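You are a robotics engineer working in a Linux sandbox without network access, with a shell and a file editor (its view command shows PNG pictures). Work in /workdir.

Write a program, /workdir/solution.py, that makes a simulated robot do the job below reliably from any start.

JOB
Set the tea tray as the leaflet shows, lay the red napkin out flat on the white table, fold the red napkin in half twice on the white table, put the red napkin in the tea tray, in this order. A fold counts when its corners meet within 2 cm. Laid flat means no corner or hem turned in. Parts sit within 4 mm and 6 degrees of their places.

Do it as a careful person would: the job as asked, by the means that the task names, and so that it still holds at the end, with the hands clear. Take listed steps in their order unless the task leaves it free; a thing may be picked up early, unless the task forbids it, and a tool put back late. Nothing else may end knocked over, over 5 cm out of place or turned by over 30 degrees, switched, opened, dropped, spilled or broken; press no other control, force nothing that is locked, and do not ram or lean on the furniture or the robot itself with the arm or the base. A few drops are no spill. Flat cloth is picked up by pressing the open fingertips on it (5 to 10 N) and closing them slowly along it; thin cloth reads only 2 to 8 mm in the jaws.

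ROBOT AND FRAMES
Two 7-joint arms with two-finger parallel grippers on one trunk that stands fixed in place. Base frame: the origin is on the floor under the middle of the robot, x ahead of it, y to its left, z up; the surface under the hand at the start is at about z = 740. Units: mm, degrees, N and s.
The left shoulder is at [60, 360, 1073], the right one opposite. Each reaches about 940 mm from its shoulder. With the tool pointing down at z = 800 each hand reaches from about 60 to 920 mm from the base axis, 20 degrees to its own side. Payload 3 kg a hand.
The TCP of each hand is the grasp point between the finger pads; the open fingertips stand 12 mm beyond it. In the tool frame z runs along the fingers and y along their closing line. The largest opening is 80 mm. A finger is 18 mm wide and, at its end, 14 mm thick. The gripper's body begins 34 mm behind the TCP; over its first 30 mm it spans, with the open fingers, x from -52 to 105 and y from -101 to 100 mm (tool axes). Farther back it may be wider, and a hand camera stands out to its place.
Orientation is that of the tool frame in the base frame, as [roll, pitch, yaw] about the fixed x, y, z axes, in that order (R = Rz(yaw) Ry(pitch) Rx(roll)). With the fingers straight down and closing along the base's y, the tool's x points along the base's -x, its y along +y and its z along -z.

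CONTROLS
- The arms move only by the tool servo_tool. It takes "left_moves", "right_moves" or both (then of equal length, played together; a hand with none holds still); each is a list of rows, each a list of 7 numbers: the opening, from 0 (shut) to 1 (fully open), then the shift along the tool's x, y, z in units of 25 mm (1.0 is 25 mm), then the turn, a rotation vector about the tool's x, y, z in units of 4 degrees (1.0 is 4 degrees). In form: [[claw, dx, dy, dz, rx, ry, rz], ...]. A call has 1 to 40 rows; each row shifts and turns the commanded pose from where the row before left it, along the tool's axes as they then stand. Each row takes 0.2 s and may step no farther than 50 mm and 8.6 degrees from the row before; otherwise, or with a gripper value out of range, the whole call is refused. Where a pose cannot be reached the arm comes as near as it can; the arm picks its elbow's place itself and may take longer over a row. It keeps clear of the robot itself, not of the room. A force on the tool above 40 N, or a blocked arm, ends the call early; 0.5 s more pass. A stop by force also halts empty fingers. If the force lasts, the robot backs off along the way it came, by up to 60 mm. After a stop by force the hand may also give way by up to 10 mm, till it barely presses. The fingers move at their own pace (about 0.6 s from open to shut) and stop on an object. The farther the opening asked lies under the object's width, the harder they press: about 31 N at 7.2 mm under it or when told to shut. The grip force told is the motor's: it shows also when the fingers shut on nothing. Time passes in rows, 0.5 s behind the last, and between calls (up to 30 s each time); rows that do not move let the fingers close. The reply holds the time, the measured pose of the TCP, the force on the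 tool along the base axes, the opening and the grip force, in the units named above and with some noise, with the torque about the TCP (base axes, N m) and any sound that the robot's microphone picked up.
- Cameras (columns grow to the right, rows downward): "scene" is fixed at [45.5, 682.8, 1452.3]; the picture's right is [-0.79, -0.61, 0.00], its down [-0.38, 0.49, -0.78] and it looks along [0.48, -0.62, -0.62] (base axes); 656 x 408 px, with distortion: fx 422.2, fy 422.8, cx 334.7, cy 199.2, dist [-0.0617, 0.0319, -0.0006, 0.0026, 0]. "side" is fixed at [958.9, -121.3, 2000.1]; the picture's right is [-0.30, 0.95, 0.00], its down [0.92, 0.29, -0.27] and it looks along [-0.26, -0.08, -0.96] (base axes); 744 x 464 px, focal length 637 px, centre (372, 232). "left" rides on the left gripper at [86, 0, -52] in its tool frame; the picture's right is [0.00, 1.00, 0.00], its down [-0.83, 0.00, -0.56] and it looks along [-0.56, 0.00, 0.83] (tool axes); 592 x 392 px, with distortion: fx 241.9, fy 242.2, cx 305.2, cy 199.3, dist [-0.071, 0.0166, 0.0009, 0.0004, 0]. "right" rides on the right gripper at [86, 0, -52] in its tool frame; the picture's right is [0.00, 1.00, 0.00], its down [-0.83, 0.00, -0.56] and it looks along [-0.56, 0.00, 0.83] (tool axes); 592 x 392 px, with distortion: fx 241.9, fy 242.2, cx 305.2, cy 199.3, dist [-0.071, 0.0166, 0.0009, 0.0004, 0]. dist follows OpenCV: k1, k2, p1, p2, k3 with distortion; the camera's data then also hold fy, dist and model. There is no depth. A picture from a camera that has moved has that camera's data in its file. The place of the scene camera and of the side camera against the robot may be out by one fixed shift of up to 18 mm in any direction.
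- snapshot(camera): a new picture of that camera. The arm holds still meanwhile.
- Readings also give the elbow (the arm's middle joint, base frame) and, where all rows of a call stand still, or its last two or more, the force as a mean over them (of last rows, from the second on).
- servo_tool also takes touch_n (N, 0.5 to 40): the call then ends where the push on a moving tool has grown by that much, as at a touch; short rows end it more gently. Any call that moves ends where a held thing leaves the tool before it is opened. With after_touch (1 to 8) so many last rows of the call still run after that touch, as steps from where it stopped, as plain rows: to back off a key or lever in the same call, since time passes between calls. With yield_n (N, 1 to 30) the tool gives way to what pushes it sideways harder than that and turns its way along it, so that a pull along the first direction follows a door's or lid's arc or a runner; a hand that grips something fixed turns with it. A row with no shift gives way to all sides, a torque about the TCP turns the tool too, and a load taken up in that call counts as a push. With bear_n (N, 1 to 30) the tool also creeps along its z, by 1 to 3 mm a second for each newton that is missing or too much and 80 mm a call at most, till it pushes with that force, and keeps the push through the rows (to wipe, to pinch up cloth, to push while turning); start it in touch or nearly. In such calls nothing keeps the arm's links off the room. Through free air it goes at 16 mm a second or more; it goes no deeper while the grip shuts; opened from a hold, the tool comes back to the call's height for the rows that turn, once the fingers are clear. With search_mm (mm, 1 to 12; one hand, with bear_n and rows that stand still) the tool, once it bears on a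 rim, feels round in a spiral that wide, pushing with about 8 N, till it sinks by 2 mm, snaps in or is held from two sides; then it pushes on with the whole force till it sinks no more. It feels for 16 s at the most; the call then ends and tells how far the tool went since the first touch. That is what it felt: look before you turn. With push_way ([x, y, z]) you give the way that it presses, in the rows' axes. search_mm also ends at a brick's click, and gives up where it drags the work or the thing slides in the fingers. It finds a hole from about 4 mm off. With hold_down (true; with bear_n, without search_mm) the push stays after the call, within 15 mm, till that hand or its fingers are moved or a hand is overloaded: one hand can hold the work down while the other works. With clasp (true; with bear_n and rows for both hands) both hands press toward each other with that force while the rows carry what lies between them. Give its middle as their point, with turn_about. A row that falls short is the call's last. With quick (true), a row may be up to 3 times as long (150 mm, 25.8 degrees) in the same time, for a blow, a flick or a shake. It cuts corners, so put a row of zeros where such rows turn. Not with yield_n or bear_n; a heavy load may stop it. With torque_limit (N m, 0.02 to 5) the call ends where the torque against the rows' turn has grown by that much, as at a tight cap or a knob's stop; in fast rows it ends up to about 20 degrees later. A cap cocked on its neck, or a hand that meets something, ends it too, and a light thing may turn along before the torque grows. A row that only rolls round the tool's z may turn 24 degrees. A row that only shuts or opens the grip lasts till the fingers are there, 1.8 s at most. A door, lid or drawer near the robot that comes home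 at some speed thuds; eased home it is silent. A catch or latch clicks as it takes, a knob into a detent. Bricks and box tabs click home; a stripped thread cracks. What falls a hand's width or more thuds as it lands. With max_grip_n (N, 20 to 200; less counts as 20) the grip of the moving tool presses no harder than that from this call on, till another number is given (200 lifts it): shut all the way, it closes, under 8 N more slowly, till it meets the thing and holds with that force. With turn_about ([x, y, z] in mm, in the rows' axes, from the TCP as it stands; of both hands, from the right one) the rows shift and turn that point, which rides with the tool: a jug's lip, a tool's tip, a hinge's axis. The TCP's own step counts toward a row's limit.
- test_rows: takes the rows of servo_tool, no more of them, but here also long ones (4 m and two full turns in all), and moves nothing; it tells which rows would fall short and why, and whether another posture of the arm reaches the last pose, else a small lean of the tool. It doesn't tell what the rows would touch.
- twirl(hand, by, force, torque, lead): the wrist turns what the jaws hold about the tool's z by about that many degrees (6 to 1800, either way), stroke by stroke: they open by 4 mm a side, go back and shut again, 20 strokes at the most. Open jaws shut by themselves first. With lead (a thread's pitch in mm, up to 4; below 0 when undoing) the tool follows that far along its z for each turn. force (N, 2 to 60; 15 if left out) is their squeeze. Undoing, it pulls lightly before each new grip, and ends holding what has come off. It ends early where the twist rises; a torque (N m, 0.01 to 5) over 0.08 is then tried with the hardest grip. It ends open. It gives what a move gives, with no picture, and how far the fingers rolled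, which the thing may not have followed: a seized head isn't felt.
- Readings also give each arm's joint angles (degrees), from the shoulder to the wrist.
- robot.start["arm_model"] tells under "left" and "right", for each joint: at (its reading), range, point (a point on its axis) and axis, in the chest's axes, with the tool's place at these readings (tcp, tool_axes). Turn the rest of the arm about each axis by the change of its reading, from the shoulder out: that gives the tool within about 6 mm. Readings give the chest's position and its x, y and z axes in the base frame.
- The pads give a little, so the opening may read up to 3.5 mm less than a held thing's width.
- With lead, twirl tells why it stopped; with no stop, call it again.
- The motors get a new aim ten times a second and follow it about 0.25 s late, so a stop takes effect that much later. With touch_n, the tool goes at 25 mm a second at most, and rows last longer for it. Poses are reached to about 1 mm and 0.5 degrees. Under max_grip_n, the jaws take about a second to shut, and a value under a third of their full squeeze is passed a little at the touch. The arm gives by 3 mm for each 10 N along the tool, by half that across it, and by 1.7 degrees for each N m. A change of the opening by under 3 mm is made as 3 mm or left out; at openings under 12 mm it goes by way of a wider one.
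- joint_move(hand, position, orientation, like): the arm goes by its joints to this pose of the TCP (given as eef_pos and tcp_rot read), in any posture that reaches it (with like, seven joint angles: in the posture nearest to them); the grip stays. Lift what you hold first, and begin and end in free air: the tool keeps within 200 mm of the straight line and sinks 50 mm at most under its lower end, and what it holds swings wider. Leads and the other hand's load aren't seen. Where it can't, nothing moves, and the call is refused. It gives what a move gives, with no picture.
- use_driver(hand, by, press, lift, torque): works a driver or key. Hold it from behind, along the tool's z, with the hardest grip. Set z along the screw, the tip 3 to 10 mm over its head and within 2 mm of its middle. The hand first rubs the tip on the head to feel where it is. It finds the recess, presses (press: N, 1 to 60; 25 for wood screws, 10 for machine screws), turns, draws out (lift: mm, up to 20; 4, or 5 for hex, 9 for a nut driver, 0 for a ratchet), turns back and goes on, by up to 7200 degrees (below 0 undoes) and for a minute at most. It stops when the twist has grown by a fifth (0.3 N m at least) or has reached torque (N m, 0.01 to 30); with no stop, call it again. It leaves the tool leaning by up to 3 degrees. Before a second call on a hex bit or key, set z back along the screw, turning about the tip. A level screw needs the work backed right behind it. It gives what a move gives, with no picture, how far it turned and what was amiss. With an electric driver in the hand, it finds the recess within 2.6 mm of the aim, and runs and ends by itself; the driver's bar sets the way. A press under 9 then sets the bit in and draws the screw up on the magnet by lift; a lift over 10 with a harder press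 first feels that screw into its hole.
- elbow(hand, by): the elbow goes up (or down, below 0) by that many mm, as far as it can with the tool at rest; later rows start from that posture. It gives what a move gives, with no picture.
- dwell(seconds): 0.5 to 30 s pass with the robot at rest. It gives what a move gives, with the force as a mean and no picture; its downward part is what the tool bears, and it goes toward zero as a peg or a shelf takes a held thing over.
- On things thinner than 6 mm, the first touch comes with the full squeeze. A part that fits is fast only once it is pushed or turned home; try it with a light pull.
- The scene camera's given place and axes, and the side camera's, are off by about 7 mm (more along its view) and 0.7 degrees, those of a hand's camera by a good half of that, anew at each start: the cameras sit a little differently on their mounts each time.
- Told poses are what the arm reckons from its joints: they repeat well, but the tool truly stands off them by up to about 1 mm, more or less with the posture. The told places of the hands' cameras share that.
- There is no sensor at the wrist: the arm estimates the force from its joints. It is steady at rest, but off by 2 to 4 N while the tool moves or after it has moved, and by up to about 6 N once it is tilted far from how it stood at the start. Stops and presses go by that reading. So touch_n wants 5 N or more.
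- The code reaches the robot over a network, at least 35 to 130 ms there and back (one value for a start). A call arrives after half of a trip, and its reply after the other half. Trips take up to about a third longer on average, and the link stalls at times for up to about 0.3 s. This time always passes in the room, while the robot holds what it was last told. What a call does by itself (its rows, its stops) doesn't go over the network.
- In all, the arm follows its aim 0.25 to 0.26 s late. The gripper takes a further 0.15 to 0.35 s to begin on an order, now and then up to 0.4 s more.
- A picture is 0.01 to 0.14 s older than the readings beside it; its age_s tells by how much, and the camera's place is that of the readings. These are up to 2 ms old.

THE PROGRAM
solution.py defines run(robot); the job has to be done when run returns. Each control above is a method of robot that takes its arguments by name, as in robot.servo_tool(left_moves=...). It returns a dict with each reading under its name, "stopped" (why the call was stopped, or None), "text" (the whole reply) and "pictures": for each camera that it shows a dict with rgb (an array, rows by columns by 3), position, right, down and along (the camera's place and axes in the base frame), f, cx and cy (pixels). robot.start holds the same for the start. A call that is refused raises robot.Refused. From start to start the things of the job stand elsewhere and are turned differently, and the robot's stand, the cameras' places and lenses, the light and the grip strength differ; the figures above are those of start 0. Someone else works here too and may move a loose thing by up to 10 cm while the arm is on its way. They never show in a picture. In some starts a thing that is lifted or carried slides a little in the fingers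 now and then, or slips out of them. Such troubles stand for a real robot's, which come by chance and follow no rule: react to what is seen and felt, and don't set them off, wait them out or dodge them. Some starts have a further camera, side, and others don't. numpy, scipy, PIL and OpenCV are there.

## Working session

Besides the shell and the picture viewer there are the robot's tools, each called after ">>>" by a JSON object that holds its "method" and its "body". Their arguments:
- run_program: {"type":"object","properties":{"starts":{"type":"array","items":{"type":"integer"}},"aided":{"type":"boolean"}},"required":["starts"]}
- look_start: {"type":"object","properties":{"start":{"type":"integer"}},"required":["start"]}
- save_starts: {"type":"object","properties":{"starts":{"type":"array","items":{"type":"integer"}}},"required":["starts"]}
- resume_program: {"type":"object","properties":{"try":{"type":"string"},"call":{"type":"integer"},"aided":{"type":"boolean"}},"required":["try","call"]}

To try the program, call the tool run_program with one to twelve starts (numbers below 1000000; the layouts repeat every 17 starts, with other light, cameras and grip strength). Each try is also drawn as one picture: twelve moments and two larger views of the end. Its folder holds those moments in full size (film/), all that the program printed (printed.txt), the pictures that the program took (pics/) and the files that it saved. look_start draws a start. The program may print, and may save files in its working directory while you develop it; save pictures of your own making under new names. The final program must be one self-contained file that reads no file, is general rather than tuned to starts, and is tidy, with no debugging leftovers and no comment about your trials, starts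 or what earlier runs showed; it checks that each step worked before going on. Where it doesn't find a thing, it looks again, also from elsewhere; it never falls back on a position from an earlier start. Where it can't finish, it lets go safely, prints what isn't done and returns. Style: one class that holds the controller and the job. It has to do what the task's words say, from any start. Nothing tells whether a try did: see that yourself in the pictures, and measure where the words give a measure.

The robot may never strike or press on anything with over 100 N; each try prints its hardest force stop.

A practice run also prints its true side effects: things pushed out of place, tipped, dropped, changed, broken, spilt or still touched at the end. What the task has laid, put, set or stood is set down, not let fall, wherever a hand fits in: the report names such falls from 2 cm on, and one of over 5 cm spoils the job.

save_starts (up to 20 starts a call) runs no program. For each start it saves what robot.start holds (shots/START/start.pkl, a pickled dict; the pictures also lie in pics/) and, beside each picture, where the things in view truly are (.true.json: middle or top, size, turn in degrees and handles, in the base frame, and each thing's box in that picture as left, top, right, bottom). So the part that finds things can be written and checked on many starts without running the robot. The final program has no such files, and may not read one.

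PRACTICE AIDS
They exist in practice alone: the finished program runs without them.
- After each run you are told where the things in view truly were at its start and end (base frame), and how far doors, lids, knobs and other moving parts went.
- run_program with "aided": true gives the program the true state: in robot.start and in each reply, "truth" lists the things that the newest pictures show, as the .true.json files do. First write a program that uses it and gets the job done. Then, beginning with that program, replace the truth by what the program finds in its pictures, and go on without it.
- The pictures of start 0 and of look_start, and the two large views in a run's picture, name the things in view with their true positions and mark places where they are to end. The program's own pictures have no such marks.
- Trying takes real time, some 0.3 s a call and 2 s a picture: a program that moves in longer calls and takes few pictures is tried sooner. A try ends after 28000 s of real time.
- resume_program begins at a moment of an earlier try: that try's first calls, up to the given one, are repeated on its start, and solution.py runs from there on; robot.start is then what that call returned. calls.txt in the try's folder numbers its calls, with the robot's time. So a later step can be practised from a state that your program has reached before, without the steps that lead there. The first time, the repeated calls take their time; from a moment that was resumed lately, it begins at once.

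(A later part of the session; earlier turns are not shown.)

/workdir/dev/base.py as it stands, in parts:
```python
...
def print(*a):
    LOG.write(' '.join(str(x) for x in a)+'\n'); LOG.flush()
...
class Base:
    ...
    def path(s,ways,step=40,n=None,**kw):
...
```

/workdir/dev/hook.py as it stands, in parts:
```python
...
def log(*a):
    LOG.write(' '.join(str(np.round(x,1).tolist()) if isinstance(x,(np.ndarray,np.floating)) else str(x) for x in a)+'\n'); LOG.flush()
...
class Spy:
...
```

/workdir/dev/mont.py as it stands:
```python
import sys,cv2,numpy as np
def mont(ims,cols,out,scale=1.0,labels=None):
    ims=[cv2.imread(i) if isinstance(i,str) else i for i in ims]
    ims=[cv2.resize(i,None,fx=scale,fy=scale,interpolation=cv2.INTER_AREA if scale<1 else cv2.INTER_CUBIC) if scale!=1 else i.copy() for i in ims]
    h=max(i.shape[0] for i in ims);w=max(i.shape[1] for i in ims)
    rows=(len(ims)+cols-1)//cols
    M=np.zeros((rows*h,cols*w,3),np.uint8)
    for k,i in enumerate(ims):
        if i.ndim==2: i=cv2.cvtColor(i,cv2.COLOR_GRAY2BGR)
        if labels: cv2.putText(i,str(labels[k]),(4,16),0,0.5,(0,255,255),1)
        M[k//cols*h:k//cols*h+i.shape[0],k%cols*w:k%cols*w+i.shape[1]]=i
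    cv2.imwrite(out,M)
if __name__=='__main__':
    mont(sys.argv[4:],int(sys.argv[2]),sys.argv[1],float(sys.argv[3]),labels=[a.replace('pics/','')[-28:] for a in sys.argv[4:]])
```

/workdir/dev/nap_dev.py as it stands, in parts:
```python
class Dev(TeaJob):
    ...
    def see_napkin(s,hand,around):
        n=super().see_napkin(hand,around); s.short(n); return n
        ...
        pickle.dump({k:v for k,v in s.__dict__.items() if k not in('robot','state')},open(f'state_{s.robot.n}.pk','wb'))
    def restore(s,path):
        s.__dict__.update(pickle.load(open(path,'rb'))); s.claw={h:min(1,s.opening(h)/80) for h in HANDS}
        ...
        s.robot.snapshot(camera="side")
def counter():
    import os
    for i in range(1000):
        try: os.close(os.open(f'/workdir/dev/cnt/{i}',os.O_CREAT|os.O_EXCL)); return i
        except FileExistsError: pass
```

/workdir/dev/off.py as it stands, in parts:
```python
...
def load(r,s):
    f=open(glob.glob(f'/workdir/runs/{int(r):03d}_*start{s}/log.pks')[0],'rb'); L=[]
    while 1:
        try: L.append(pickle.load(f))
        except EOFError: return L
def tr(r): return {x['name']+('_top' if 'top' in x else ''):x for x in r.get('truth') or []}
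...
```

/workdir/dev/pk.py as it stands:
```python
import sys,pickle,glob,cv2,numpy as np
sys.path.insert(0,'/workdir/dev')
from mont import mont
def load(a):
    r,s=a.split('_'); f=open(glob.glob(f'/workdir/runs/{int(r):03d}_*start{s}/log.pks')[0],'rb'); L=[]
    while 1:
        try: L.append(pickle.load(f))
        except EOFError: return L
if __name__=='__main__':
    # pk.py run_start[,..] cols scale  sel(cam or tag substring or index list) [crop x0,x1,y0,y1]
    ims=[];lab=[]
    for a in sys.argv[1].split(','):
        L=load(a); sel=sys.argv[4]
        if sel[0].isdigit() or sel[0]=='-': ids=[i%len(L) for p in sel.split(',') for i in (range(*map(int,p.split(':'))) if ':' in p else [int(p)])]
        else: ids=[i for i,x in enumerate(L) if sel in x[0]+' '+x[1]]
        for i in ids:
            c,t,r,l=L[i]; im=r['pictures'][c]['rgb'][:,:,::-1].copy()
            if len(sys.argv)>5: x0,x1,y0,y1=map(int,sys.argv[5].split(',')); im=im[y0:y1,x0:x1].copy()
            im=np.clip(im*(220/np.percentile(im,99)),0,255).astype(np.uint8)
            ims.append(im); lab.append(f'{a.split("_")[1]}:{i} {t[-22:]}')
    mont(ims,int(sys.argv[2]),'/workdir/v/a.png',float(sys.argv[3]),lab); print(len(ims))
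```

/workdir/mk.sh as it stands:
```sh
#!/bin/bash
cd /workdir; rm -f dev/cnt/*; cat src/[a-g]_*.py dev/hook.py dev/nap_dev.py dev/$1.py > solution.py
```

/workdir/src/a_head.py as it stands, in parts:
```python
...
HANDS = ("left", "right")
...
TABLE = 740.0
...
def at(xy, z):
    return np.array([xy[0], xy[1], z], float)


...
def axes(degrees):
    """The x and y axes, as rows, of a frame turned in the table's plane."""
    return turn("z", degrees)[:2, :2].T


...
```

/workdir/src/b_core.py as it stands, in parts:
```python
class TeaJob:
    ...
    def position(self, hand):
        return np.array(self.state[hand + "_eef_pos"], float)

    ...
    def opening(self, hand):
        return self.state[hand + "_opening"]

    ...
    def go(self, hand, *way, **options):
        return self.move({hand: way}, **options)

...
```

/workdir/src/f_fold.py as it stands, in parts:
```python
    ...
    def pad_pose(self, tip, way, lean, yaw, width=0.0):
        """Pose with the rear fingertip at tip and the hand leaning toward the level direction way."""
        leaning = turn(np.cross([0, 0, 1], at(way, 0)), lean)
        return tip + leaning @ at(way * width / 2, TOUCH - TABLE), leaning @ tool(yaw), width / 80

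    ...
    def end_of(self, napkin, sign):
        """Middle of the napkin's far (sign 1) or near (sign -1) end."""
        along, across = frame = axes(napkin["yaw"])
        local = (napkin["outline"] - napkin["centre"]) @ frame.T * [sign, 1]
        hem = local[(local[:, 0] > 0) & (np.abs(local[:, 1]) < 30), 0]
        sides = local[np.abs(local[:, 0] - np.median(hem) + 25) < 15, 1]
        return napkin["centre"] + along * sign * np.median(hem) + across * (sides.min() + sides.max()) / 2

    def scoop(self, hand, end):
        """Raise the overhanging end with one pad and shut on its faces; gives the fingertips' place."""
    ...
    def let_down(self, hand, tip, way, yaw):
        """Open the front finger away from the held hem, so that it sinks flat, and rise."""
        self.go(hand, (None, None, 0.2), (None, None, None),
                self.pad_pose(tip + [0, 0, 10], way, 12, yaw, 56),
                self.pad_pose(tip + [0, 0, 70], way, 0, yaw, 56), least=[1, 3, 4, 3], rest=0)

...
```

```bash
cd /workdir && for s in 7 9; do echo == $s; grep -E "^(S|P|N) |TEXT|STOP" runs/035_start$s/log.txt | grep -v "STOP touch" | cut -c1-200; done
```

```text
== 7
S survey 16 tray [524.8, -110.5, 0.0] [525.0, -110.0, 750.0] edges [-274.1, nan, -449.5] mount [-1.7, 1.4, -1.5, -0.2, 0.4, -0.1] [0.0, 0.0, 0.0, 0.0, 0.0, 0.0]
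P hover tea glass [322.0, 117.0, 740.0] err [0.0, 1.0, 0.0] (0, 0) clear 41
  #26 [46] lower/lower right n=11 [611.9, -240.3, 814.6] [-180.0, -0.1, -179.7] F [-0.3, 0.1, -0.9] open 56.4 STOP stopped in row 10 (right hand): the force on the tool changed by as much as was asked
P sits tea glass True low -0.4 off [-0.9, -0.6] share 0.64 true [-0.5, -2.0, 0.0] 0
P hover tea infuser [421.9, -413.1, 740.0] err [-0.1, -0.1, 0.0] (0, 0) clear 46
  #38 [71] lower/lower right n=23 [612.9, -240.4, 847.5] [-179.9, -0.1, 179.9] F [-1.4, 0.8, 0.4] open 56.9 STOP stopped in row 22 (right hand): the force on the tool changed by as much as was asked; 
P sits tea infuser True low 0.5 off [-0.0, -1.0] share 0.45 true [-0.5, -2.0, 0.0] 0
P hover sugar pot [340.4, -215.2, 740.0] err [-0.6, 0.8, 0.0] (90, -8) clear 66
  #50 [95] lower/lower right n=11 [525.7, -239.1, 790.6] [-179.9, 8.1, 180.0] F [0.6, 0.5, 0.1] open 55.9 STOP stopped in row 10 (right hand): the force on the tool changed by as much as was asked; th
P sits sugar pot True low -0.4 off [-0.1, 0.5] share 0.78 true [0.0, 0.0, 0.0] 0
P hover sugar pot lid [290.7, 18.7, 740.0] err [0.7, -0.3, 0.0] (-45, 0) clear 16
  #62 [117] lower/lower right n=9 [526.0, -239.0, 822.7] [-179.9, -0.1, -179.8] F [0.0, -0.9, 2.2] open 16.6 STOP stopped in row 8 (right hand): the force on the tool changed by as much as was asked; 
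P sits sugar pot lid True low 0.7 off [0.2, 0.5] share 0.95 true [0.0, 0.0, -1.0] 0
P hover milk jug [324.6, -79.5, 740.0] err [-0.4, 0.5, 0.0] (0, 0) clear 133
  #74 [138] lower/lower right n=11 [438.7, -240.3, 801.5] [-179.8, -0.1, -179.9] F [0.5, -0.6, 1.0] open 46.3 STOP stopped in row 10 (right hand): the force on the tool changed by as much as was asked
P sits milk jug True low 0.5 off [-1.9, -0.7] share 0.88 true [-0.5, -2.0, 0.0] 0
S set 78 tray [524.8, -110.5, 0.0] [525.0, -110.0, 750.0] edges [-274.1, nan, -449.5] mount [-1.7, 1.4, -1.5, -0.2, 0.4, -0.1] [0.0, 0.0, 0.0, 0.0, 0.0, 0.0]
S left 86 tray [524.8, -110.5, 0.0] [525.0, -110.0, 750.0] edges [-273.2, 639.9, -449.5] mount [-1.7, 1.4, -1.5, -0.2, 0.4, -0.1] [1.2, -3.2, -1.6, 0.1, 0.0, 0.1]
N c[-85. 444.] yaw 3.0 size [294. 296.] gap 75 area 0.71 | (-100,-194,1) (0,0,1) (-173,-184,1) (-278,-308,1) top 765.0 max 415
N c[-58. 408.] yaw -1.0 size [306. 301.] gap 86 area 0.72 | (-108,-198,1) (0,0,1) (-178,-186,1) (-303,-297,1) top 767.0 max 424
N c[-64. 415.] yaw 0.0 size [311. 300.] gap 64 area 0.78 | (-124,-192,1) (0,0,1) (-216,-140,1) (-312,-298,1) top 770.0 max 431
N c[-79. 438.] yaw -0.5 size [317. 299.] gap 63 area 0.81 | (-131,-188,1) (0,0,1) (-251,-116,1) (-322,-289,1) top 769.0 max 433
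N c[-58. 410.] yaw -2.5 size [311. 303.] gap 58 area 0.83 | (-120,-222,1) (0,0,1) (-248,-118,1) (-324,-287,1) top 769.0 max 433
N c[-74. 440.] yaw -4.5 size [316. 304.] gap 52 area 0.85 | (-135,-213,1) (0,0,1) (-267,-87,1) (-338,-272,1) top 768.0 max 434
N c[-54. 416.] yaw -4.5 size [312. 306.] gap 53 area 0.87 | (-109,-259,29) (0,0,1) (-262,-96,1) (-332,-279,1) top 769.0 max 434
N c[-63. 439.] yaw -7.0 size [313. 312.] gap 44 area 0.92 | (-37,-306,1) (0,0,1) (-285,-61,1) (-340,-269,1) top 766.0 max 434
N c[-63. 395.] yaw -0.5 size [312. 311.] gap 43 area 0.91 | (-3,-310,1) (0,0,1) (-274,-92,1) (-313,-300,1) top 765.0 max 434
N c[-73. 416.] yaw -3.0 size [314. 314.] gap 10 area 0.97 | (-15,-308,1) (0,0,1) (-311,16,14) (-320,-292,1) top 754.0 max 439
     TEXT ['left hand out of reach, approached as far as the arm can: row 6 (row 6: joint 4 at its end (1 is at the shoulder); short by 28.0 mm and 0.0 degrees)']
     TEXT ['left hand out of reach, approached as far as the arm can: row 1 (row 1: joint 4 at its end (1 is at the shoulder); short by 30.0 mm and 0.0 degrees)']
S flat 139 tray [524.8, -110.5, 0.0] [525.0, -110.0, 750.0] edges [-273.2, 639.9, -449.5] mount [-1.7, 1.4, -1.5, -0.2, 0.4, -0.1] [1.2, -3.2, -1.6, 0.1, 0.0, 0.1]
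N c[-73. 415.] yaw -2.5 size [312. 315.] gap 9 area 0.97 | (-15,-308,1) (0,0,1) (-313,18,1) (-320,-292,1) top 746.0 max 442
S fold1 151 tray [524.8, -110.5, 0.0] [525.0, -110.0, 750.0] edges [-273.2, 639.9, -449.5] mount [-1.7, 1.4, -1.5, -0.2, 0.4, -0.1] [1.2, -3.2, -1.6, 0.1, 0.0, 0.1]
N c[-75. 415.] yaw -2.0 size [159. 324.] gap 9 area 0.50 | (-13,-312,2) (0,0,2) (-3,9,1) (-18,-305,1) top 755.0 max 321
N c[-90. 413.] yaw -2.5 size [322. 161.] gap 9 area 0.50 | (311,-15,2) (0,0,2) (-9,-2,1) (304,-19,1) top 755.0 max 320
N c[-136.  287.] yaw 0.5 size [326. 160.] gap 10 area 0.50 | (307,0,2) (0,0,2) (-7,-3,-8) (301,-5,1) top 755.0 max 314
S edge right 167 tray [524.8, -110.5, 0.0] [525.0, -110.0, 750.0] edges [-273.2, 639.9, -449.5] mount [-1.7, 1.4, -1.5, -0.2, 0.4, -0.1] [1.2, -3.2, -1.6, 0.1, 0.0, 0.1]
N c[-49. 288.] yaw -0.5 size [168. 165.] gap 11 area 0.26 | (-7,10,2) (0,0,2) (0,0,30) (-13,5,1) top 770.0 max 32
S fold2 175 tray [524.8, -110.5, 0.0] [525.0, -110.0, 750.0] edges [-273.2, 639.9, -449.5] mount [-1.7, 1.4, -1.5, -0.2, 0.4, -0.1] [1.2, -3.2, -1.6, 0.1, 0.0, 0.1]
N c[-167.  287.] yaw 0.0 size [164. 163.] gap 9 area 0.26 | (-5,-11,2) (0,0,1) (2,-3,14) (0,-18,1) top 762.0 max 20
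N c[-214.  284.] yaw 0.0 size [166. 164.] gap 10 area 0.26 | (-4,-11,1) (0,0,0) (2,-3,14) (1,-18,0) top 762.0 max 21
S edge 187 tray [524.8, -110.5, 0.0] [525.0, -110.0, 750.0] edges [-273.2, 639.9, -449.5] mount [-1.7, 1.4, -1.5, -0.2, 0.4, -0.1] [1.2, -3.2, -1.6, 0.1, 0.0, 0.1]
N c[ 2. 58.] yaw -2.5 size [166. 170.] gap 12 area 0.27 | (-9,6,8) (0,0,8) (-3,1,11) (-17,-10,8) top 769.0 max 20
== 9
S survey 16 tray [725.2, -309.9, 0.2] [725.0, -310.0, 750.0] edges [-273.9, nan, -450.0] mount [3.9, 3.7, 3.1, 0.2, -0.1, 0.4] [0.0, 0.0, 0.0, 0.0, 0.0, 0.0]
P hover tea glass [511.1, -113.8, 740.0] err [0.1, 0.2, 0.0] (0, 0) clear 30
P sits tea glass True low -0.8 off [-0.0, -0.8] share 0.59 true [0.5, 0.0, 0.0] 0
P hover tea infuser [504.4, -400.8, 740.0] err [0.4, -0.8, 0.0] (0, 0) clear 20
  #38 [77] lower/lower right n=23 [812.4, -438.8, 847.5] [-179.9, -0.1, -179.9] F [0.1, 0.9, 2.0] open 55.9 STOP stopped in row 21 (right hand): the force on the tool changed by as much as was asked; 
P sits tea infuser True low 0.5 off [0.8, -0.6] share 0.68 true [1.5, 0.0, 0.0] 0
P hover sugar pot [654.7, -578.1, 740.0] err [0.7, -0.1, 0.0] (0, -8) clear 81
  #50 [100] lower/lower right n=11 [726.2, -439.1, 790.4] [-179.8, 8.0, 180.0] F [-0.1, -0.2, 0.3] open 55.9 STOP stopped in row 11 (right hand): the force on the tool changed by as much as was asked;
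P sits sugar pot True low -0.6 off [0.8, -0.5] share 0.68 true [1.0, 0.0, 0.0] 0
P hover sugar pot lid [539.9, -194.6, 740.0] err [0.9, -0.6, 0.0] (-60, 0) clear 14
  #62 [124] lower/lower right n=9 [726.9, -439.2, 822.5] [179.7, -0.2, 179.9] F [-0.2, 1.2, 2.8] open 16.3 STOP stopped in row 8 (right hand): the force on the tool changed by as much as was asked; th
P sits sugar pot lid True low 0.5 off [0.1, -0.7] share 1.00 true [0.0, 0.0, -1.0] 0
P hover milk jug [539.4, -300.3, 740.0] err [-0.6, -0.3, 0.0] (0, 0) clear 113
  #74 [145] lower/lower right n=11 [638.8, -439.2, 800.7] [-180.0, 0.0, -179.7] F [-0.3, 0.7, 1.0] open 46.6 STOP stopped in row 10 (right hand): the force on the tool changed by as much as was asked;
P sits milk jug True low -0.3 off [-0.8, 0.1] share 0.82 true [0.5, 0.0, 0.0] 0
S set 78 tray [725.2, -309.9, 0.2] [725.0, -310.0, 750.0] edges [-273.9, nan, -450.0] mount [3.9, 3.7, 3.1, 0.2, -0.1, 0.4] [0.0, 0.0, 0.0, 0.0, 0.0, 0.0]
S left 86 tray [725.2, -309.9, 0.2] [725.0, -310.0, 750.0] edges [-273.0, 638.2, -450.0] mount [3.9, 3.7, 3.1, 0.2, -0.1, 0.4] [2.9, -0.7, -1.4, 0.0, 0.2, -0.1]
N c[-63. 461.] yaw 11.0 size [295. 294.] gap 74 area 0.71 | (-75,-206,1) (0,0,1) (-147,-205,1) (-235,-343,1) top 765.0 max 416
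N c[-49. 415.] yaw 4.0 size [304. 301.] gap 84 area 0.71 | (-95,-207,1) (0,0,1) (-168,-202,1) (-273,-321,1) top 765.0 max 421
N c[-59. 425.] yaw 4.5 size [313. 299.] gap 65 area 0.77 | (-113,-201,1) (0,0,1) (-204,-161,1) (-289,-320,1) top 769.0 max 431
N c[-81. 444.] yaw 0.5 size [309. 307.] gap 64 area 0.80 | (-120,-197,1) (0,0,1) (-231,-137,1) (-301,-311,1) top 770.0 max 433
N c[-77. 441.] yaw 0.0 size [310. 303.] gap 62 area 0.85 | (-77,-244,1) (0,0,1) (-231,-135,1) (-308,-304,1) top 769.0 max 433
N c[-59. 397.] yaw 0.5 size [308. 303.] gap 64 area 0.84 | (-72,-247,11) (0,0,1) (-225,-139,1) (-303,-307,1) top 767.0 max 431
N c[-68. 418.] yaw -0.5 size [314. 308.] gap 52 area 0.88 | (-88,-242,5) (0,0,1) (-246,-100,1) (-318,-296,1) top 765.0 max 434
N c[-80. 434.] yaw -2.0 size [318. 309.] gap 39 area 0.94 | (-97,-239,5) (0,0,1) (-311,24,2) (-327,-286,1) top 762.0 max 434
N c[-80. 431.] yaw -2.5 size [316. 315.] gap 11 area 0.97 | (-21,-304,8) (0,0,1) (-310,22,2) (-326,-287,1) top 748.0 max 436
N c[-70. 414.] yaw -1.5 size [313. 318.] gap 15 area 0.96 | (-15,-308,6) (0,0,1) (-304,15,3) (-319,-292,1) top 752.0 max 433
S flat 136 tray [725.2, -309.9, 0.2] [725.0, -310.0, 750.0] edges [-273.0, 638.2, -450.0] mount [3.9, 3.7, 3.1, 0.2, -0.1, 0.4] [2.9, -0.7, -1.4, 0.0, 0.2, -0.1]
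N c[-70. 414.] yaw -1.5 size [313. 317.] gap 15 area 0.96 | (-15,-308,6) (0,0,1) (-304,16,2) (-319,-292,1) top 751.0 max 434
S fold1 148 tray [725.2, -309.9, 0.2] [725.0, -310.0, 750.0] edges [-273.0, 638.2, -450.0] mount [3.9, 3.7, 3.1, 0.2, -0.1, 0.4] [2.9, -0.7, -1.4, 0.0, 0.2, -0.1]
N c[-141.  417.] yaw -3.0 size [162. 320.] gap 10 area 0.50 | (-18,-310,6) (0,0,2) (-4,8,1) (-22,-306,2) top 755.0 max 318
N c[-95. 419.] yaw -5.0 size [322. 161.] gap 9 area 0.50 | (307,-30,6) (0,0,2) (-8,-4,1) (303,-33,2) top 755.0 max 316
N c[-133.  420.] yaw 1.0 size [324. 160.] gap 10 area 0.50 | (308,1,6) (0,0,2) (-5,-4,-8) (305,-3,2) top 754.0 max 313
S edge left 162 tray [725.2, -309.9, 0.2] [725.0, -310.0, 750.0] edges [-273.0, 638.2, -450.0] mount [3.9, 3.7, 3.1, 0.2, -0.1, 0.4] [2.9, -0.7, -1.4, 0.0, 0.2, -0.1]
N c[-46. 423.] yaw 0.5 size [168. 164.] gap 10 area 0.26 | (-17,1,2) (0,0,1) (-3,-2,11) (-21,-3,1) top 760.0 max 21
S fold2 170 tray [725.2, -309.9, 0.2] [725.0, -310.0, 750.0] edges [-273.0, 638.2, -450.0] mount [3.9, 3.7, 3.1, 0.2, -0.1, 0.4] [2.9, -0.7, -1.4, 0.0, 0.2, -0.1]
N c[-166.  421.] yaw 0.0 size [164. 165.] gap 8 area 0.26 | (-2,-16,2) (0,0,1) (2,-3,11) (3,-20,1) top 760.0 max 20
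N c[-215.  420.] yaw 1.0 size [167. 166.] gap 10 area 0.27 | (-2,-17,2) (0,0,0) (2,-3,9) (3,-21,1) top 760.0 max 21
S edge 184 tray [725.2, -309.9, 0.2] [725.0, -310.0, 750.0] edges [-273.0, 638.2, -450.0] mount [3.9, 3.7, 3.1, 0.2, -0.1, 0.4] [2.9, -0.7, -1.4, 0.0, 0.2, -0.1]
N c[ 2. 55.] yaw 0.0 size [166. 170.] gap 10 area 0.27 | (-15,5,9) (0,0,8) (-3,-3,14) (-20,2,8) top 768.0 max 20
```

```bash
cd /workdir && cat > dev/c.py <<'E'
import sys; sys.path.insert(0,'/workdir/dev')
from off import *
for a in sys.argv[1].split(','):
    L=load(*a.split('_')); print(a)
    for i in range(len(L))[-int(sys.argv[2]):]:
        t=tr(L[i][2]).get('red napkin')
        if t: print(i,L[i][0],L[i][1][:40],np.array(t['own_corners'],int).tolist(),t['top_z'])
E
python3 dev/c.py 035_7,035_9 8; grep -E "scoop|second_fold|let_down" runs/035_start9/log.txt | cut -c1-150 | head -7;  grep -E "scoop|second_fold|let_down" runs/035_start7/log.txt | cut -c1-150 | head -7; python3 dev/pk.py 035_7,035_9 4 0.9 -- 2>/dev/null; python3 dev/pk.py 035_7,035_9 4 1.0 -5,-4,-3,-1 170,440,40,300
```

```text
035_7
36 left see_napkin/see_napkin [[599, 136, 741], [614, 444, 741], [301, 462, 741], [294, 152, 741]] 746.0
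37 left see_napkin/see_napkin [[517, 137, 742], [530, 449, 742], [527, 458, 741], [512, 144, 741]] 755.0
38 right see_napkin/see_napkin/hang_over_edge [[601, 371, 742], [290, 386, 742], [281, 384, 741], [594, 367, 741]] 755.0
39 right see_napkin/see_napkin/hang_over_edge [[550, 255, 742], [243, 255, 742], [236, 252, 732], [544, 250, 741]] 755.0
40 right see_napkin/see_napkin [[541, 254, 742], [548, 244, 742], [548, 244, 770], [535, 249, 741]] 770.0
41 right see_napkin/see_napkin/hang_over_edge [[279, 245, 742], [284, 256, 741], [286, 253, 754], [284, 238, 741]] 762.0
42 right see_napkin/see_napkin/hang_over_edge [[235, 242, 741], [239, 253, 740], [241, 250, 754], [240, 235, 740]] 762.0
43 right see_napkin/see_napkin [[599, 17, 748], [608, 11, 748], [605, 12, 751], [591, 1, 748]] 769.0
035_9
36 left see_napkin/see_napkin [[801, -59, 746], [816, 249, 741], [512, 265, 742], [497, -43, 741]] 751.0
37 left see_napkin/see_napkin [[648, -57, 746], [666, 253, 742], [662, 261, 741], [644, -53, 742]] 755.0
38 left see_napkin/see_napkin/hang_over_edge [[794, 168, 746], [487, 198, 742], [479, 194, 741], [790, 165, 742]] 755.0
39 left see_napkin/see_napkin/hang_over_edge [[749, 185, 746], [441, 184, 742], [436, 180, 732], [746, 181, 742]] 754.0
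40 left see_napkin/see_napkin [[739, 186, 742], [756, 185, 741], [753, 183, 751], [735, 182, 741]] 760.0
41 left see_napkin/see_napkin/hang_over_edge [[481, 175, 742], [483, 191, 741], [485, 188, 751], [486, 171, 741]] 760.0
42 left see_napkin/see_napkin/hang_over_edge [[433, 173, 742], [435, 190, 740], [437, 187, 749], [438, 169, 741]] 760.0
43 right see_napkin/see_napkin [[790, -178, 749], [805, -183, 748], [802, -186, 754], [785, -181, 748]] 768.0
  #163 [334] scoop/second_fold left n=16 [453.3, 104.5, 797.1] [160.4, 0.3, 90.2] F [-0.8, 0.7, 1.9] open 77.0 
  #164 [336] scoop/second_fold left n=5 [465.2, 106.3, 751.0] [159.9, 0.0, 90.0] F [-1.8, 1.1, 0.0] open 77.0 
  #165 [338] scoop/second_fold left n=9 [487.4, 105.7, 772.9] [159.8, 0.0, 90.0] F [-1.5, 0.1, 0.1] open 77.0 
  #166 [342] scoop/second_fold left n=14 [456.9, 105.9, 768.4] [160.1, 0.0, 90.1] F [0.6, 0.5, 0.2] open 2.2 
  #167 [348] second_fold left n=28 [723.4, 110.5, 765.3] [-168.1, 0.0, 89.6] F [-0.4, 0.6, 1.0] open 2.2 
  #168 [351] let_down/second_fold left n=11 [748.6, 110.1, 835.8] [-179.7, 0.0, 90.3] F [0.3, -0.2, 0.4] open 56.2 
  #185 [386] scoop/carry_to_tray right n=18 [452.1, 109.0, 796.7] [-160.0, 0.0, -90.0] F [0.0, -0.8, -0.4] open 76.6 
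  #168 [340] scoop/second_fold right n=16 [251.2, 175.0, 796.9] [-160.1, 0.0, -90.1] F [0.4, 1.3, 0.2] open 76.8 
  #169 [342] scoop/second_fold right n=5 [261.9, 175.8, 750.6] [-160.1, 0.0, -90.1] F [-0.2, -0.3, -0.1] open 76.8 
  #170 [344] scoop/second_fold right n=9 [285.2, 175.0, 775.5] [-160.1, 0.0, -90.1] F [0.9, 1.6, -0.6] open 76.8 
  #171 [348] scoop/second_fold right n=14 [255.0, 174.9, 770.4] [-159.7, 0.3, -89.8] F [1.0, 1.5, 0.5] open 2.6 
  #172 [354] second_fold right n=28 [521.7, 174.9, 765.6] [167.9, -0.3, -90.1] F [-0.5, 0.3, 0.4] open 2.6 
  #173 [357] let_down/second_fold right n=11 [546.3, 174.8, 835.6] [-179.8, 0.1, -90.1] F [0.1, -0.5, -0.9] open 55.7 
  #188 [386] scoop/carry_to_tray right n=16 [253.7, 171.6, 796.6] [-160.1, 0.0, -90.2] F [-0.4, 1.1, 1.0] open 77.5 
8
```

View /workdir/v/a.png

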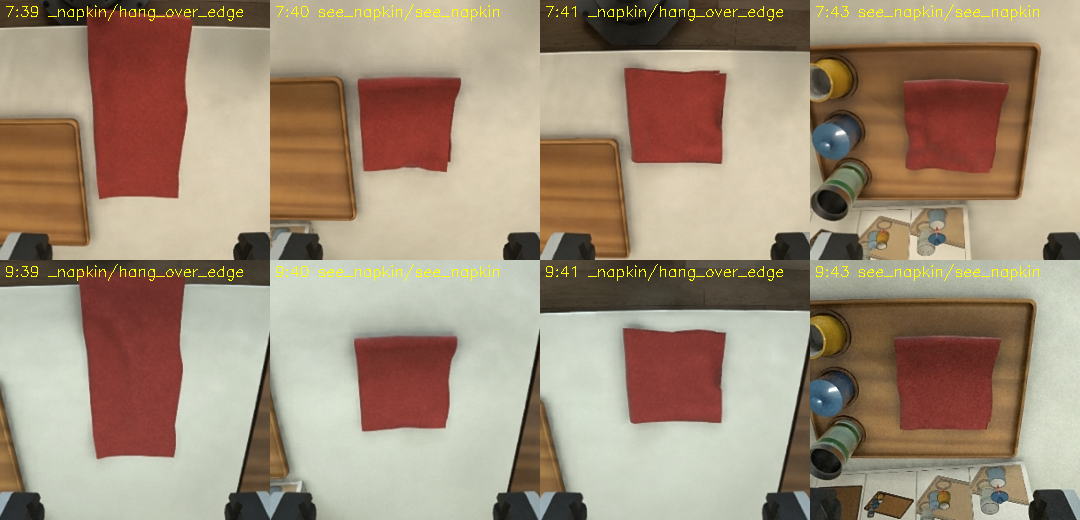

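```bash
cd /workdir && python3 - <<'E'
p='dev/nap_dev.py'; s=open(p).read()
a=s.index("    def restore"); b=s.index("def counter")
s=s[:a]+'''    def restore(s,*paths):
        s.robot.snapshot(camera='scene'); t=np.array(s.robot.T["white table_top"]["top"][:2])-[50,93]
        D=min((pickle.load(open('/workdir/runs/'+p+'.pk','rb')) for p in paths),key=lambda d:np.linalg.norm(d['tray'][:2]-t))
        s.__dict__.update(D); s.claw={h:min(1,s.opening(h)/80) for h in HANDS}
    def now(s,tag,cam='scene'):
        s.robot.snapshot(camera=cam); t=s.robot.T['red napkin']; C=np.array(t['own_corners']); log('C',tag,C.astype(int).tolist(),t['top_z'],'max %.0f'%np.linalg.norm(C[:,None]-C,axis=2).max()); return C
'''+s[b:]
open(p,'w').write(s)
E
cat > dev/e22.py <<'E'
def run(robot):
    s=Dev(Spy(robot)); s.restore('035_start9/state_162','035_start7/state_167'); k=counter()
    hand='left' if s.tray[0]>700 else 'right'
    strip=s.see_napkin(hand,np.array([s.near_edge+140,s.position(hand)[1]])); s.now('start')
    ahead, yaw = np.array([1.0, 0.0]), 90 if hand == "right" else -90
    log('S variant',k,'ends',s.end_of(strip,-1),s.end_of(strip,1))
    start = s.scoop(hand, s.end_of(strip, -1)); s.now('scooped',hand)
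    goal = at(s.end_of(strip, 1) - axes(strip["yaw"])[0] * 30, TABLE + 14)
    H=[85,65,85,65][k%4]
    def pose(t): return s.pad_pose(start + (goal - start) * (t+0.15*np.sin(np.pi*t)*t) + [0, 0, H * np.sin(np.pi * t)], ahead, 32 * t - 20, yaw)
    T=np.linspace(0,1,15)
    s.go(hand,*map(pose,T[1:7]),step=20); s.now('mid',hand)
    s.go(hand,*map(pose,T[7:12]),step=20); s.now('late',hand)
    s.go(hand,*map(pose,T[12:]),step=20); s.now('end',hand); log('S goal',goal)
    s.let_down(hand, goal, ahead, yaw)
    n=s.see_napkin(hand,strip['centre']+[70,0]); s.now('down')
E
./mk.sh e22
```

```text
(no output)
```

>>> {"method": "resume_program", "body": {"try": "035_start9", "call": 162, "aided": true}}

```text
start 9: the program ran to its end; ended at 360 s after 19 calls; force stops 0; side effects: none; picture: runs/036_start9/film.png
truly, at the start (base frame, mm): tea glass middle [511.0, -114.0, 784.0], turned -93.0 degrees; tea infuser middle [504.0, -400.0, 776.0], turned 177.0 degrees; sugar pot middle [654.0, -578.0, 768.0], turned -51.0 degrees; sugar pot lid middle [539.0, -194.0, 756.0], turned 80.0 degrees; milk jug middle [540.0, -300.0, 774.0], turned 167.0 degrees; red napkin middle [666.0, 147.0, 744.0], its own corners [[705.0, 116.0, 741.0], [780.0, 322.0, 741.0], [633.0, 117.0, 741.0], [545.0, -21.0, 741.0]], 70% lying open; white table top [775.0, -217.0, 740.0], turned 90.0 degrees; tea tray top [725.0, -262.0, 747.0], turned -90.0 degrees; tea tray middle [725.0, -310.0, 750.0], turned -90.0 degrees
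truly, at the end (base frame, mm): tea glass middle [812.0, -439.0, 791.0], turned -93.0 degrees; tea infuser middle [813.0, -439.0, 811.0], turned 177.0 degrees; sugar pot middle [725.0, -439.0, 775.0], turned -51.0 degrees; sugar pot lid middle [725.0, -439.0, 811.0], turned 140.0 degrees; milk jug middle [639.0, -439.0, 781.0], turned 167.0 degrees; red napkin middle [669.0, 111.0, 744.0], its own corners [[750.0, 186.0, 743.0], [738.0, 186.0, 743.0], [735.0, 184.0, 746.0], [746.0, 181.0, 742.0]], 26% lying open; white table top [775.0, -217.0, 740.0], turned 90.0 degrees; tea tray top [725.0, -262.0, 747.0], turned -90.0 degrees
truly, parts that move: pizza box right lid wing turns from 90 (shut) to 0 (open) degrees: 0 at the start, 0 to 0 on the way, 0 at the end; pizza box lid turns from 90 (shut) to 0 (open) degrees: 0 at the start, 0 to 0 on the way, 0 at the end; pizza box lid flap turns from 90 (shut) to 0 (open) degrees: 0 at the start, 0 to 0 on the way, 0 at the end; pizza box left lid wing turns from 90 (shut) to 0 (open) degrees: 0 at the start, 0 to 0 on the way, 0 at the end
```

>>> {"method": "resume_program", "body": {"try": "035_start9", "call": 162, "aided": true}}

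```text
start 9: the program ran to its end; ended at 359 s after 19 calls; force stops 0; side effects: none; picture: runs/037_start9/film.png
truly, at the start (base frame, mm): tea glass middle [511.0, -114.0, 784.0], turned -93.0 degrees; tea infuser middle [504.0, -400.0, 776.0], turned 177.0 degrees; sugar pot middle [654.0, -578.0, 768.0], turned -51.0 degrees; sugar pot lid middle [539.0, -194.0, 756.0], turned 80.0 degrees; milk jug middle [540.0, -300.0, 774.0], turned 167.0 degrees; red napkin middle [666.0, 147.0, 744.0], its own corners [[705.0, 116.0, 741.0], [780.0, 322.0, 741.0], [633.0, 117.0, 741.0], [545.0, -21.0, 741.0]], 70% lying open; white table top [775.0, -217.0, 740.0], turned 90.0 degrees; tea tray top [725.0, -262.0, 747.0], turned -90.0 degrees; tea tray middle [725.0, -310.0, 750.0], turned -90.0 degrees
truly, at the end (base frame, mm): tea glass middle [812.0, -439.0, 791.0], turned -93.0 degrees; tea infuser middle [813.0, -439.0, 811.0], turned 177.0 degrees; sugar pot middle [725.0, -439.0, 775.0], turned -51.0 degrees; sugar pot lid middle [725.0, -439.0, 811.0], turned 140.0 degrees; milk jug middle [639.0, -439.0, 781.0], turned 167.0 degrees; red napkin middle [672.0, 111.0, 743.0], its own corners [[749.0, 186.0, 742.0], [751.0, 181.0, 743.0], [744.0, 177.0, 746.0], [745.0, 182.0, 741.0]], 26% lying open; white table top [775.0, -217.0, 740.0], turned 90.0 degrees; tea tray top [725.0, -262.0, 747.0], turned -90.0 degrees
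truly, parts that move: pizza box lid flap turns from 90 (shut) to 0 (open) degrees: 0 at the start, 0 to 0 on the way, 0 at the end
```

```bash
cd /workdir; for r in runs/03[67]*; do echo == $r; grep -E "^(S|C|N) |TEXT|STOP" $r/log.txt | cut -c1-200; done
```

```text
== runs/036_start9
N c[-134.  420.] yaw 1.0 size [323. 161.] gap 10 area 0.50 | (308,1,6) (0,0,2) (-5,-4,-8) (305,-3,2) top 754.0 max 313
C start [[749, 185, 746], [441, 184, 742], [436, 180, 732], [746, 181, 742]] 754.0 max 313
S variant 0 ends [434.7, 105.7] [747.9, 111.0]
C scooped [[749, 185, 746], [443, 181, 759], [436, 175, 762], [746, 181, 742]] 772.0 max 314
C mid [[749, 185, 746], [623, 126, 803], [575, 181, 853], [746, 181, 742]] 855.0 max 204
C late [[750, 185, 746], [713, 134, 766], [677, 181, 822], [746, 181, 742]] 826.0 max 106
C end [[750, 185, 745], [739, 181, 746], [725, 183, 770], [746, 181, 742]] 771.0 max 35
S goal [717.9, 110.4, 754.0]
N c[-53. 422.] yaw 0.0 size [162. 162.] gap 9 area 0.25 | (12,0,3) (0,0,3) (-3,-2,6) (8,-5,2) top 760.0 max 15
C down [[750, 186, 743], [738, 186, 743], [735, 184, 746], [746, 181, 742]] 760.0 max 15
== runs/037_start9
N c[-134.  420.] yaw 1.0 size [323. 161.] gap 10 area 0.50 | (308,1,6) (0,0,2) (-5,-4,-8) (305,-3,2) top 754.0 max 313
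C start [[749, 185, 746], [441, 184, 742], [436, 180, 732], [746, 181, 742]] 754.0 max 313
S variant 1 ends [435.4, 105.8] [748.1, 111.1]
C scooped [[746, 186, 746], [438, 173, 766], [435, 167, 769], [742, 182, 742]] 777.0 max 312
C mid [[746, 186, 746], [575, 177, 843], [559, 165, 833], [742, 182, 742]] 843.0 max 207
C late [[746, 186, 746], [687, 180, 818], [670, 172, 817], [742, 182, 742]] 818.0 max 105
C end [[749, 186, 746], [738, 178, 775], [730, 174, 776], [746, 182, 742]] 776.0 max 38
S goal [718.1, 110.5, 754.0]
N c[-54. 421.] yaw 0.0 size [164. 160.] gap 8 area 0.25 | (-2,5,2) (0,0,3) (-7,-4,6) (-6,1,1) top 763.0 max 11
C down [[749, 186, 742], [751, 181, 743], [744, 177, 746], [745, 182, 741]] 763.0 max 11
```

```bash
cd /workdir && python3 dev/pk.py 036_9,037_9 4 0.5 3:7; grep -E "scoop" runs/03[67]_start9/log.txt | cut -c1-170
```

```text
8
runs/036_start9/log.txt:  #5 [336] scoop left n=16 [454.1, 106.6, 796.2] [159.8, 0.1, 90.0] F [-0.5, 0.6, 1.0] open 77.0 
runs/036_start9/log.txt:  #6 [338] scoop left n=5 [464.0, 105.7, 750.1] [160.4, -0.2, 90.1] F [-0.9, 0.1, 1.7] open 77.0 
runs/036_start9/log.txt:  #7 [340] scoop left n=9 [486.5, 105.9, 774.2] [159.9, 0.0, 90.1] F [-1.8, -0.1, -0.7] open 77.0 
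runs/036_start9/log.txt:  #8 [344] scoop left n=14 [456.9, 105.6, 768.6] [159.9, 0.1, 89.5] F [1.2, -0.1, 0.8] open 2.2 
runs/036_start9/log.txt:C scooped [[749, 185, 746], [443, 181, 759], [436, 175, 762], [746, 181, 742]] 772.0 max 314
runs/037_start9/log.txt:  #5 [336] scoop left n=16 [454.3, 105.8, 796.2] [160.1, -0.1, 89.8] F [-0.3, 0.7, 0.7] open 77.0 
runs/037_start9/log.txt:  #6 [338] scoop left n=5 [464.7, 106.1, 750.0] [160.2, -0.1, 89.8] F [-1.1, 0.2, 1.3] open 77.0 
runs/037_start9/log.txt:  #7 [340] scoop left n=9 [487.1, 106.0, 773.5] [159.7, 0.1, 90.3] F [-1.2, 0.3, -0.3] open 77.0 
runs/037_start9/log.txt:  #8 [344] scoop left n=14 [457.2, 106.3, 768.1] [160.0, 0.0, 89.9] F [1.5, 0.3, 2.0] open 2.6 
runs/037_start9/log.txt:C scooped [[746, 186, 746], [438, 173, 766], [435, 167, 769], [742, 182, 742]] 777.0 max 312
```

View /workdir/v/a.png

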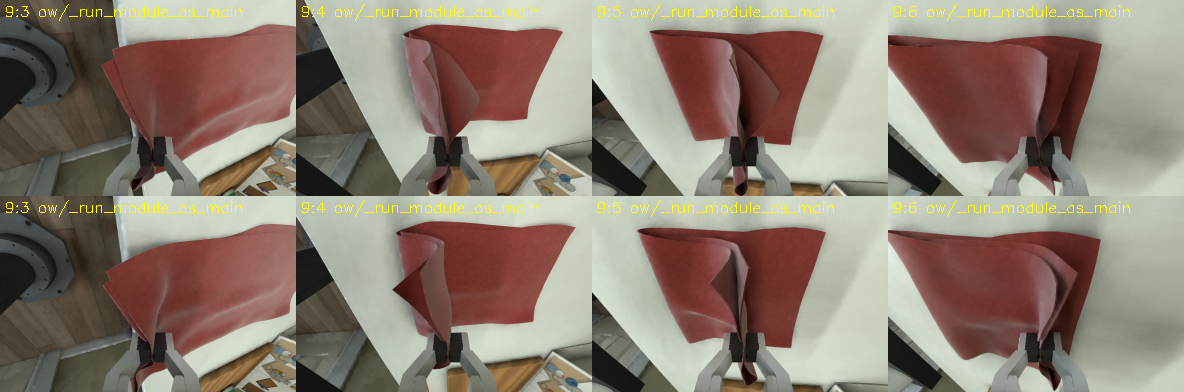

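```bash
cd /workdir && cat > dev/e22.py <<'E'
def run(robot):
    s=Dev(Spy(robot)); s.restore('035_start9/state_162','035_start7/state_167'); k=counter()
    hand='left' if s.tray[0]>700 else 'right'
    strip=s.see_napkin(hand,np.array([s.near_edge+140,s.position(hand)[1]])); s.now('start')
    ahead, yaw = np.array([1.0, 0.0]), 90 if hand == "right" else -90
    off=axes(strip['yaw'])[1]*[20,38][k%2]
    log('S variant',k,'ends',s.end_of(strip,-1),s.end_of(strip,1))
    start = s.scoop(hand, s.end_of(strip, -1)+off)
    goal = at(s.end_of(strip, 1)+off - axes(strip["yaw"])[0] * 26, TABLE + 14)
    H=65
    def pose(t): return s.pad_pose(start + (goal - start) * (t+0.15*np.sin(np.pi*t)*t) + [0, 0, H * np.sin(np.pi * t)], ahead, 32 * t - 20, yaw)
    T=np.linspace(0,1,15)
    s.go(hand,*map(pose,T[1:9]),step=25); s.now('mid',hand)
    s.go(hand,*map(pose,T[9:]),step=25); s.now('end',hand); log('S goal',goal)
    s.let_down(hand, goal, ahead, yaw)
    n=s.see_napkin(hand,strip['centre']+[70,0]); s.now('down')
E
./mk.sh e22
```

```text
(no output)
```

>>> {"method": "resume_program", "body": {"try": "035_start9", "call": 162, "aided": true}}

```text
start 9: the program ran to its end; ended at 356 s after 16 calls; force stops 0; side effects: none; picture: runs/038_start9/film.png
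truly, at the start (base frame, mm): tea glass middle [511.0, -114.0, 784.0], turned -93.0 degrees; tea infuser middle [504.0, -400.0, 776.0], turned 177.0 degrees; sugar pot middle [654.0, -578.0, 768.0], turned -51.0 degrees; sugar pot lid middle [539.0, -194.0, 756.0], turned 80.0 degrees; milk jug middle [540.0, -300.0, 774.0], turned 167.0 degrees; red napkin middle [666.0, 147.0, 744.0], its own corners [[705.0, 116.0, 741.0], [780.0, 322.0, 741.0], [633.0, 117.0, 741.0], [545.0, -21.0, 741.0]], 70% lying open; white table top [775.0, -217.0, 740.0], turned 90.0 degrees; tea tray top [725.0, -262.0, 747.0], turned -90.0 degrees; tea tray middle [725.0, -310.0, 750.0], turned -90.0 degrees
truly, at the end (base frame, mm): tea glass middle [812.0, -439.0, 791.0], turned -93.0 degrees; tea infuser middle [813.0, -439.0, 811.0], turned 177.0 degrees; sugar pot middle [725.0, -439.0, 775.0], turned -51.0 degrees; sugar pot lid middle [725.0, -439.0, 811.0], turned 140.0 degrees; milk jug middle [639.0, -439.0, 781.0], turned 167.0 degrees; red napkin middle [670.0, 115.0, 745.0], its own corners [[741.0, 189.0, 743.0], [758.0, 181.0, 741.0], [756.0, 178.0, 750.0], [737.0, 184.0, 741.0]], 25% lying open; white table top [775.0, -217.0, 740.0], turned 90.0 degrees; tea tray top [725.0, -262.0, 747.0], turned -90.0 degrees
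truly, parts that move: pizza box lid flap turns from 90 (shut) to 0 (open) degrees: 0 at the start, 0 to 0 on the way, 0 at the end; pizza box right lid wing turns from 90 (shut) to 0 (open) degrees: 0 at the start, 0 to 0 on the way, 0 at the end; pizza box lid turns from 90 (shut) to 0 (open) degrees: 0 at the start, 0 to 0 on the way, 0 at the end; pizza box left lid wing turns from 90 (shut) to 0 (open) degrees: 0 at the start, 0 to 0 on the way, 0 at the end
```

>>> {"method": "resume_program", "body": {"try": "035_start9", "call": 162, "aided": true}}

```text
start 9: the program ran to its end; ended at 361 s after 16 calls; force stops 0; side effects: none; picture: runs/039_start9/film.png
truly, at the start (base frame, mm): tea glass middle [511.0, -114.0, 784.0], turned -93.0 degrees; tea infuser middle [504.0, -400.0, 776.0], turned 177.0 degrees; sugar pot middle [654.0, -578.0, 768.0], turned -51.0 degrees; sugar pot lid middle [539.0, -194.0, 756.0], turned 80.0 degrees; milk jug middle [540.0, -300.0, 774.0], turned 167.0 degrees; red napkin middle [666.0, 147.0, 744.0], its own corners [[705.0, 116.0, 741.0], [780.0, 322.0, 741.0], [633.0, 117.0, 741.0], [545.0, -21.0, 741.0]], 70% lying open; white table top [775.0, -217.0, 740.0], turned 90.0 degrees; tea tray top [725.0, -262.0, 747.0], turned -90.0 degrees; tea tray middle [725.0, -310.0, 750.0], turned -90.0 degrees
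truly, at the end (base frame, mm): tea glass middle [812.0, -439.0, 791.0], turned -93.0 degrees; tea infuser middle [813.0, -439.0, 811.0], turned 177.0 degrees; sugar pot middle [725.0, -439.0, 775.0], turned -51.0 degrees; sugar pot lid middle [725.0, -439.0, 811.0], turned 140.0 degrees; milk jug middle [639.0, -439.0, 781.0], turned 167.0 degrees; red napkin middle [673.0, 117.0, 746.0], its own corners [[746.0, 188.0, 742.0], [764.0, 180.0, 742.0], [756.0, 181.0, 757.0], [742.0, 184.0, 741.0]], 26% lying open; white table top [775.0, -217.0, 740.0], turned 90.0 degrees; tea tray top [725.0, -262.0, 747.0], turned -90.0 degrees
truly, parts that move: pizza box lid flap turns from 90 (shut) to 0 (open) degrees: 0 at the start, 0 to 0 on the way, 0 at the end; pizza box right lid wing turns from 90 (shut) to 0 (open) degrees: 0 at the start, 0 to 0 on the way, 0 at the end; pizza box lid turns from 90 (shut) to 0 (open) degrees: 0 at the start, 0 to 0 on the way, 0 at the end; pizza box left lid wing turns from 90 (shut) to 0 (open) degrees: 0 at the start, 0 to 0 on the way, 0 at the end
```

```bash
cd /workdir; for r in runs/03[89]*; do echo == $r; grep -E "^(S|C) |TEXT|STOP" $r/log.txt | cut -c1-200; done; python3 dev/pk.py 038_9,039_9 3 0.6 3:6
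```

```text
== runs/038_start9
C start [[749, 185, 746], [441, 184, 742], [436, 180, 732], [746, 181, 742]] 754.0 max 313
S variant 0 ends [436.2, 105.9] [747.7, 111.1]
C mid [[739, 187, 746], [642, 178, 849], [613, 171, 832], [736, 183, 742]] 849.0 max 153
C end [[742, 188, 746], [743, 177, 779], [705, 173, 771], [738, 184, 742]] 781.0 max 47
S goal [721.4, 130.6, 754.0]
C down [[741, 189, 743], [758, 181, 741], [756, 178, 750], [737, 184, 741]] 775.0 max 22
== runs/039_start9
C start [[749, 185, 746], [441, 184, 742], [436, 180, 732], [746, 181, 742]] 754.0 max 313
S variant 1 ends [436.2, 105.9] [747.7, 111.1]
C mid [[740, 189, 746], [637, 179, 851], [621, 177, 828], [736, 185, 742]] 851.0 max 147
C end [[745, 188, 746], [735, 180, 785], [713, 178, 767], [742, 184, 742]] 785.0 max 44
S goal [721.1, 148.6, 754.0]
C down [[746, 188, 742], [764, 180, 742], [756, 181, 757], [742, 184, 741]] 775.0 max 22
6
```

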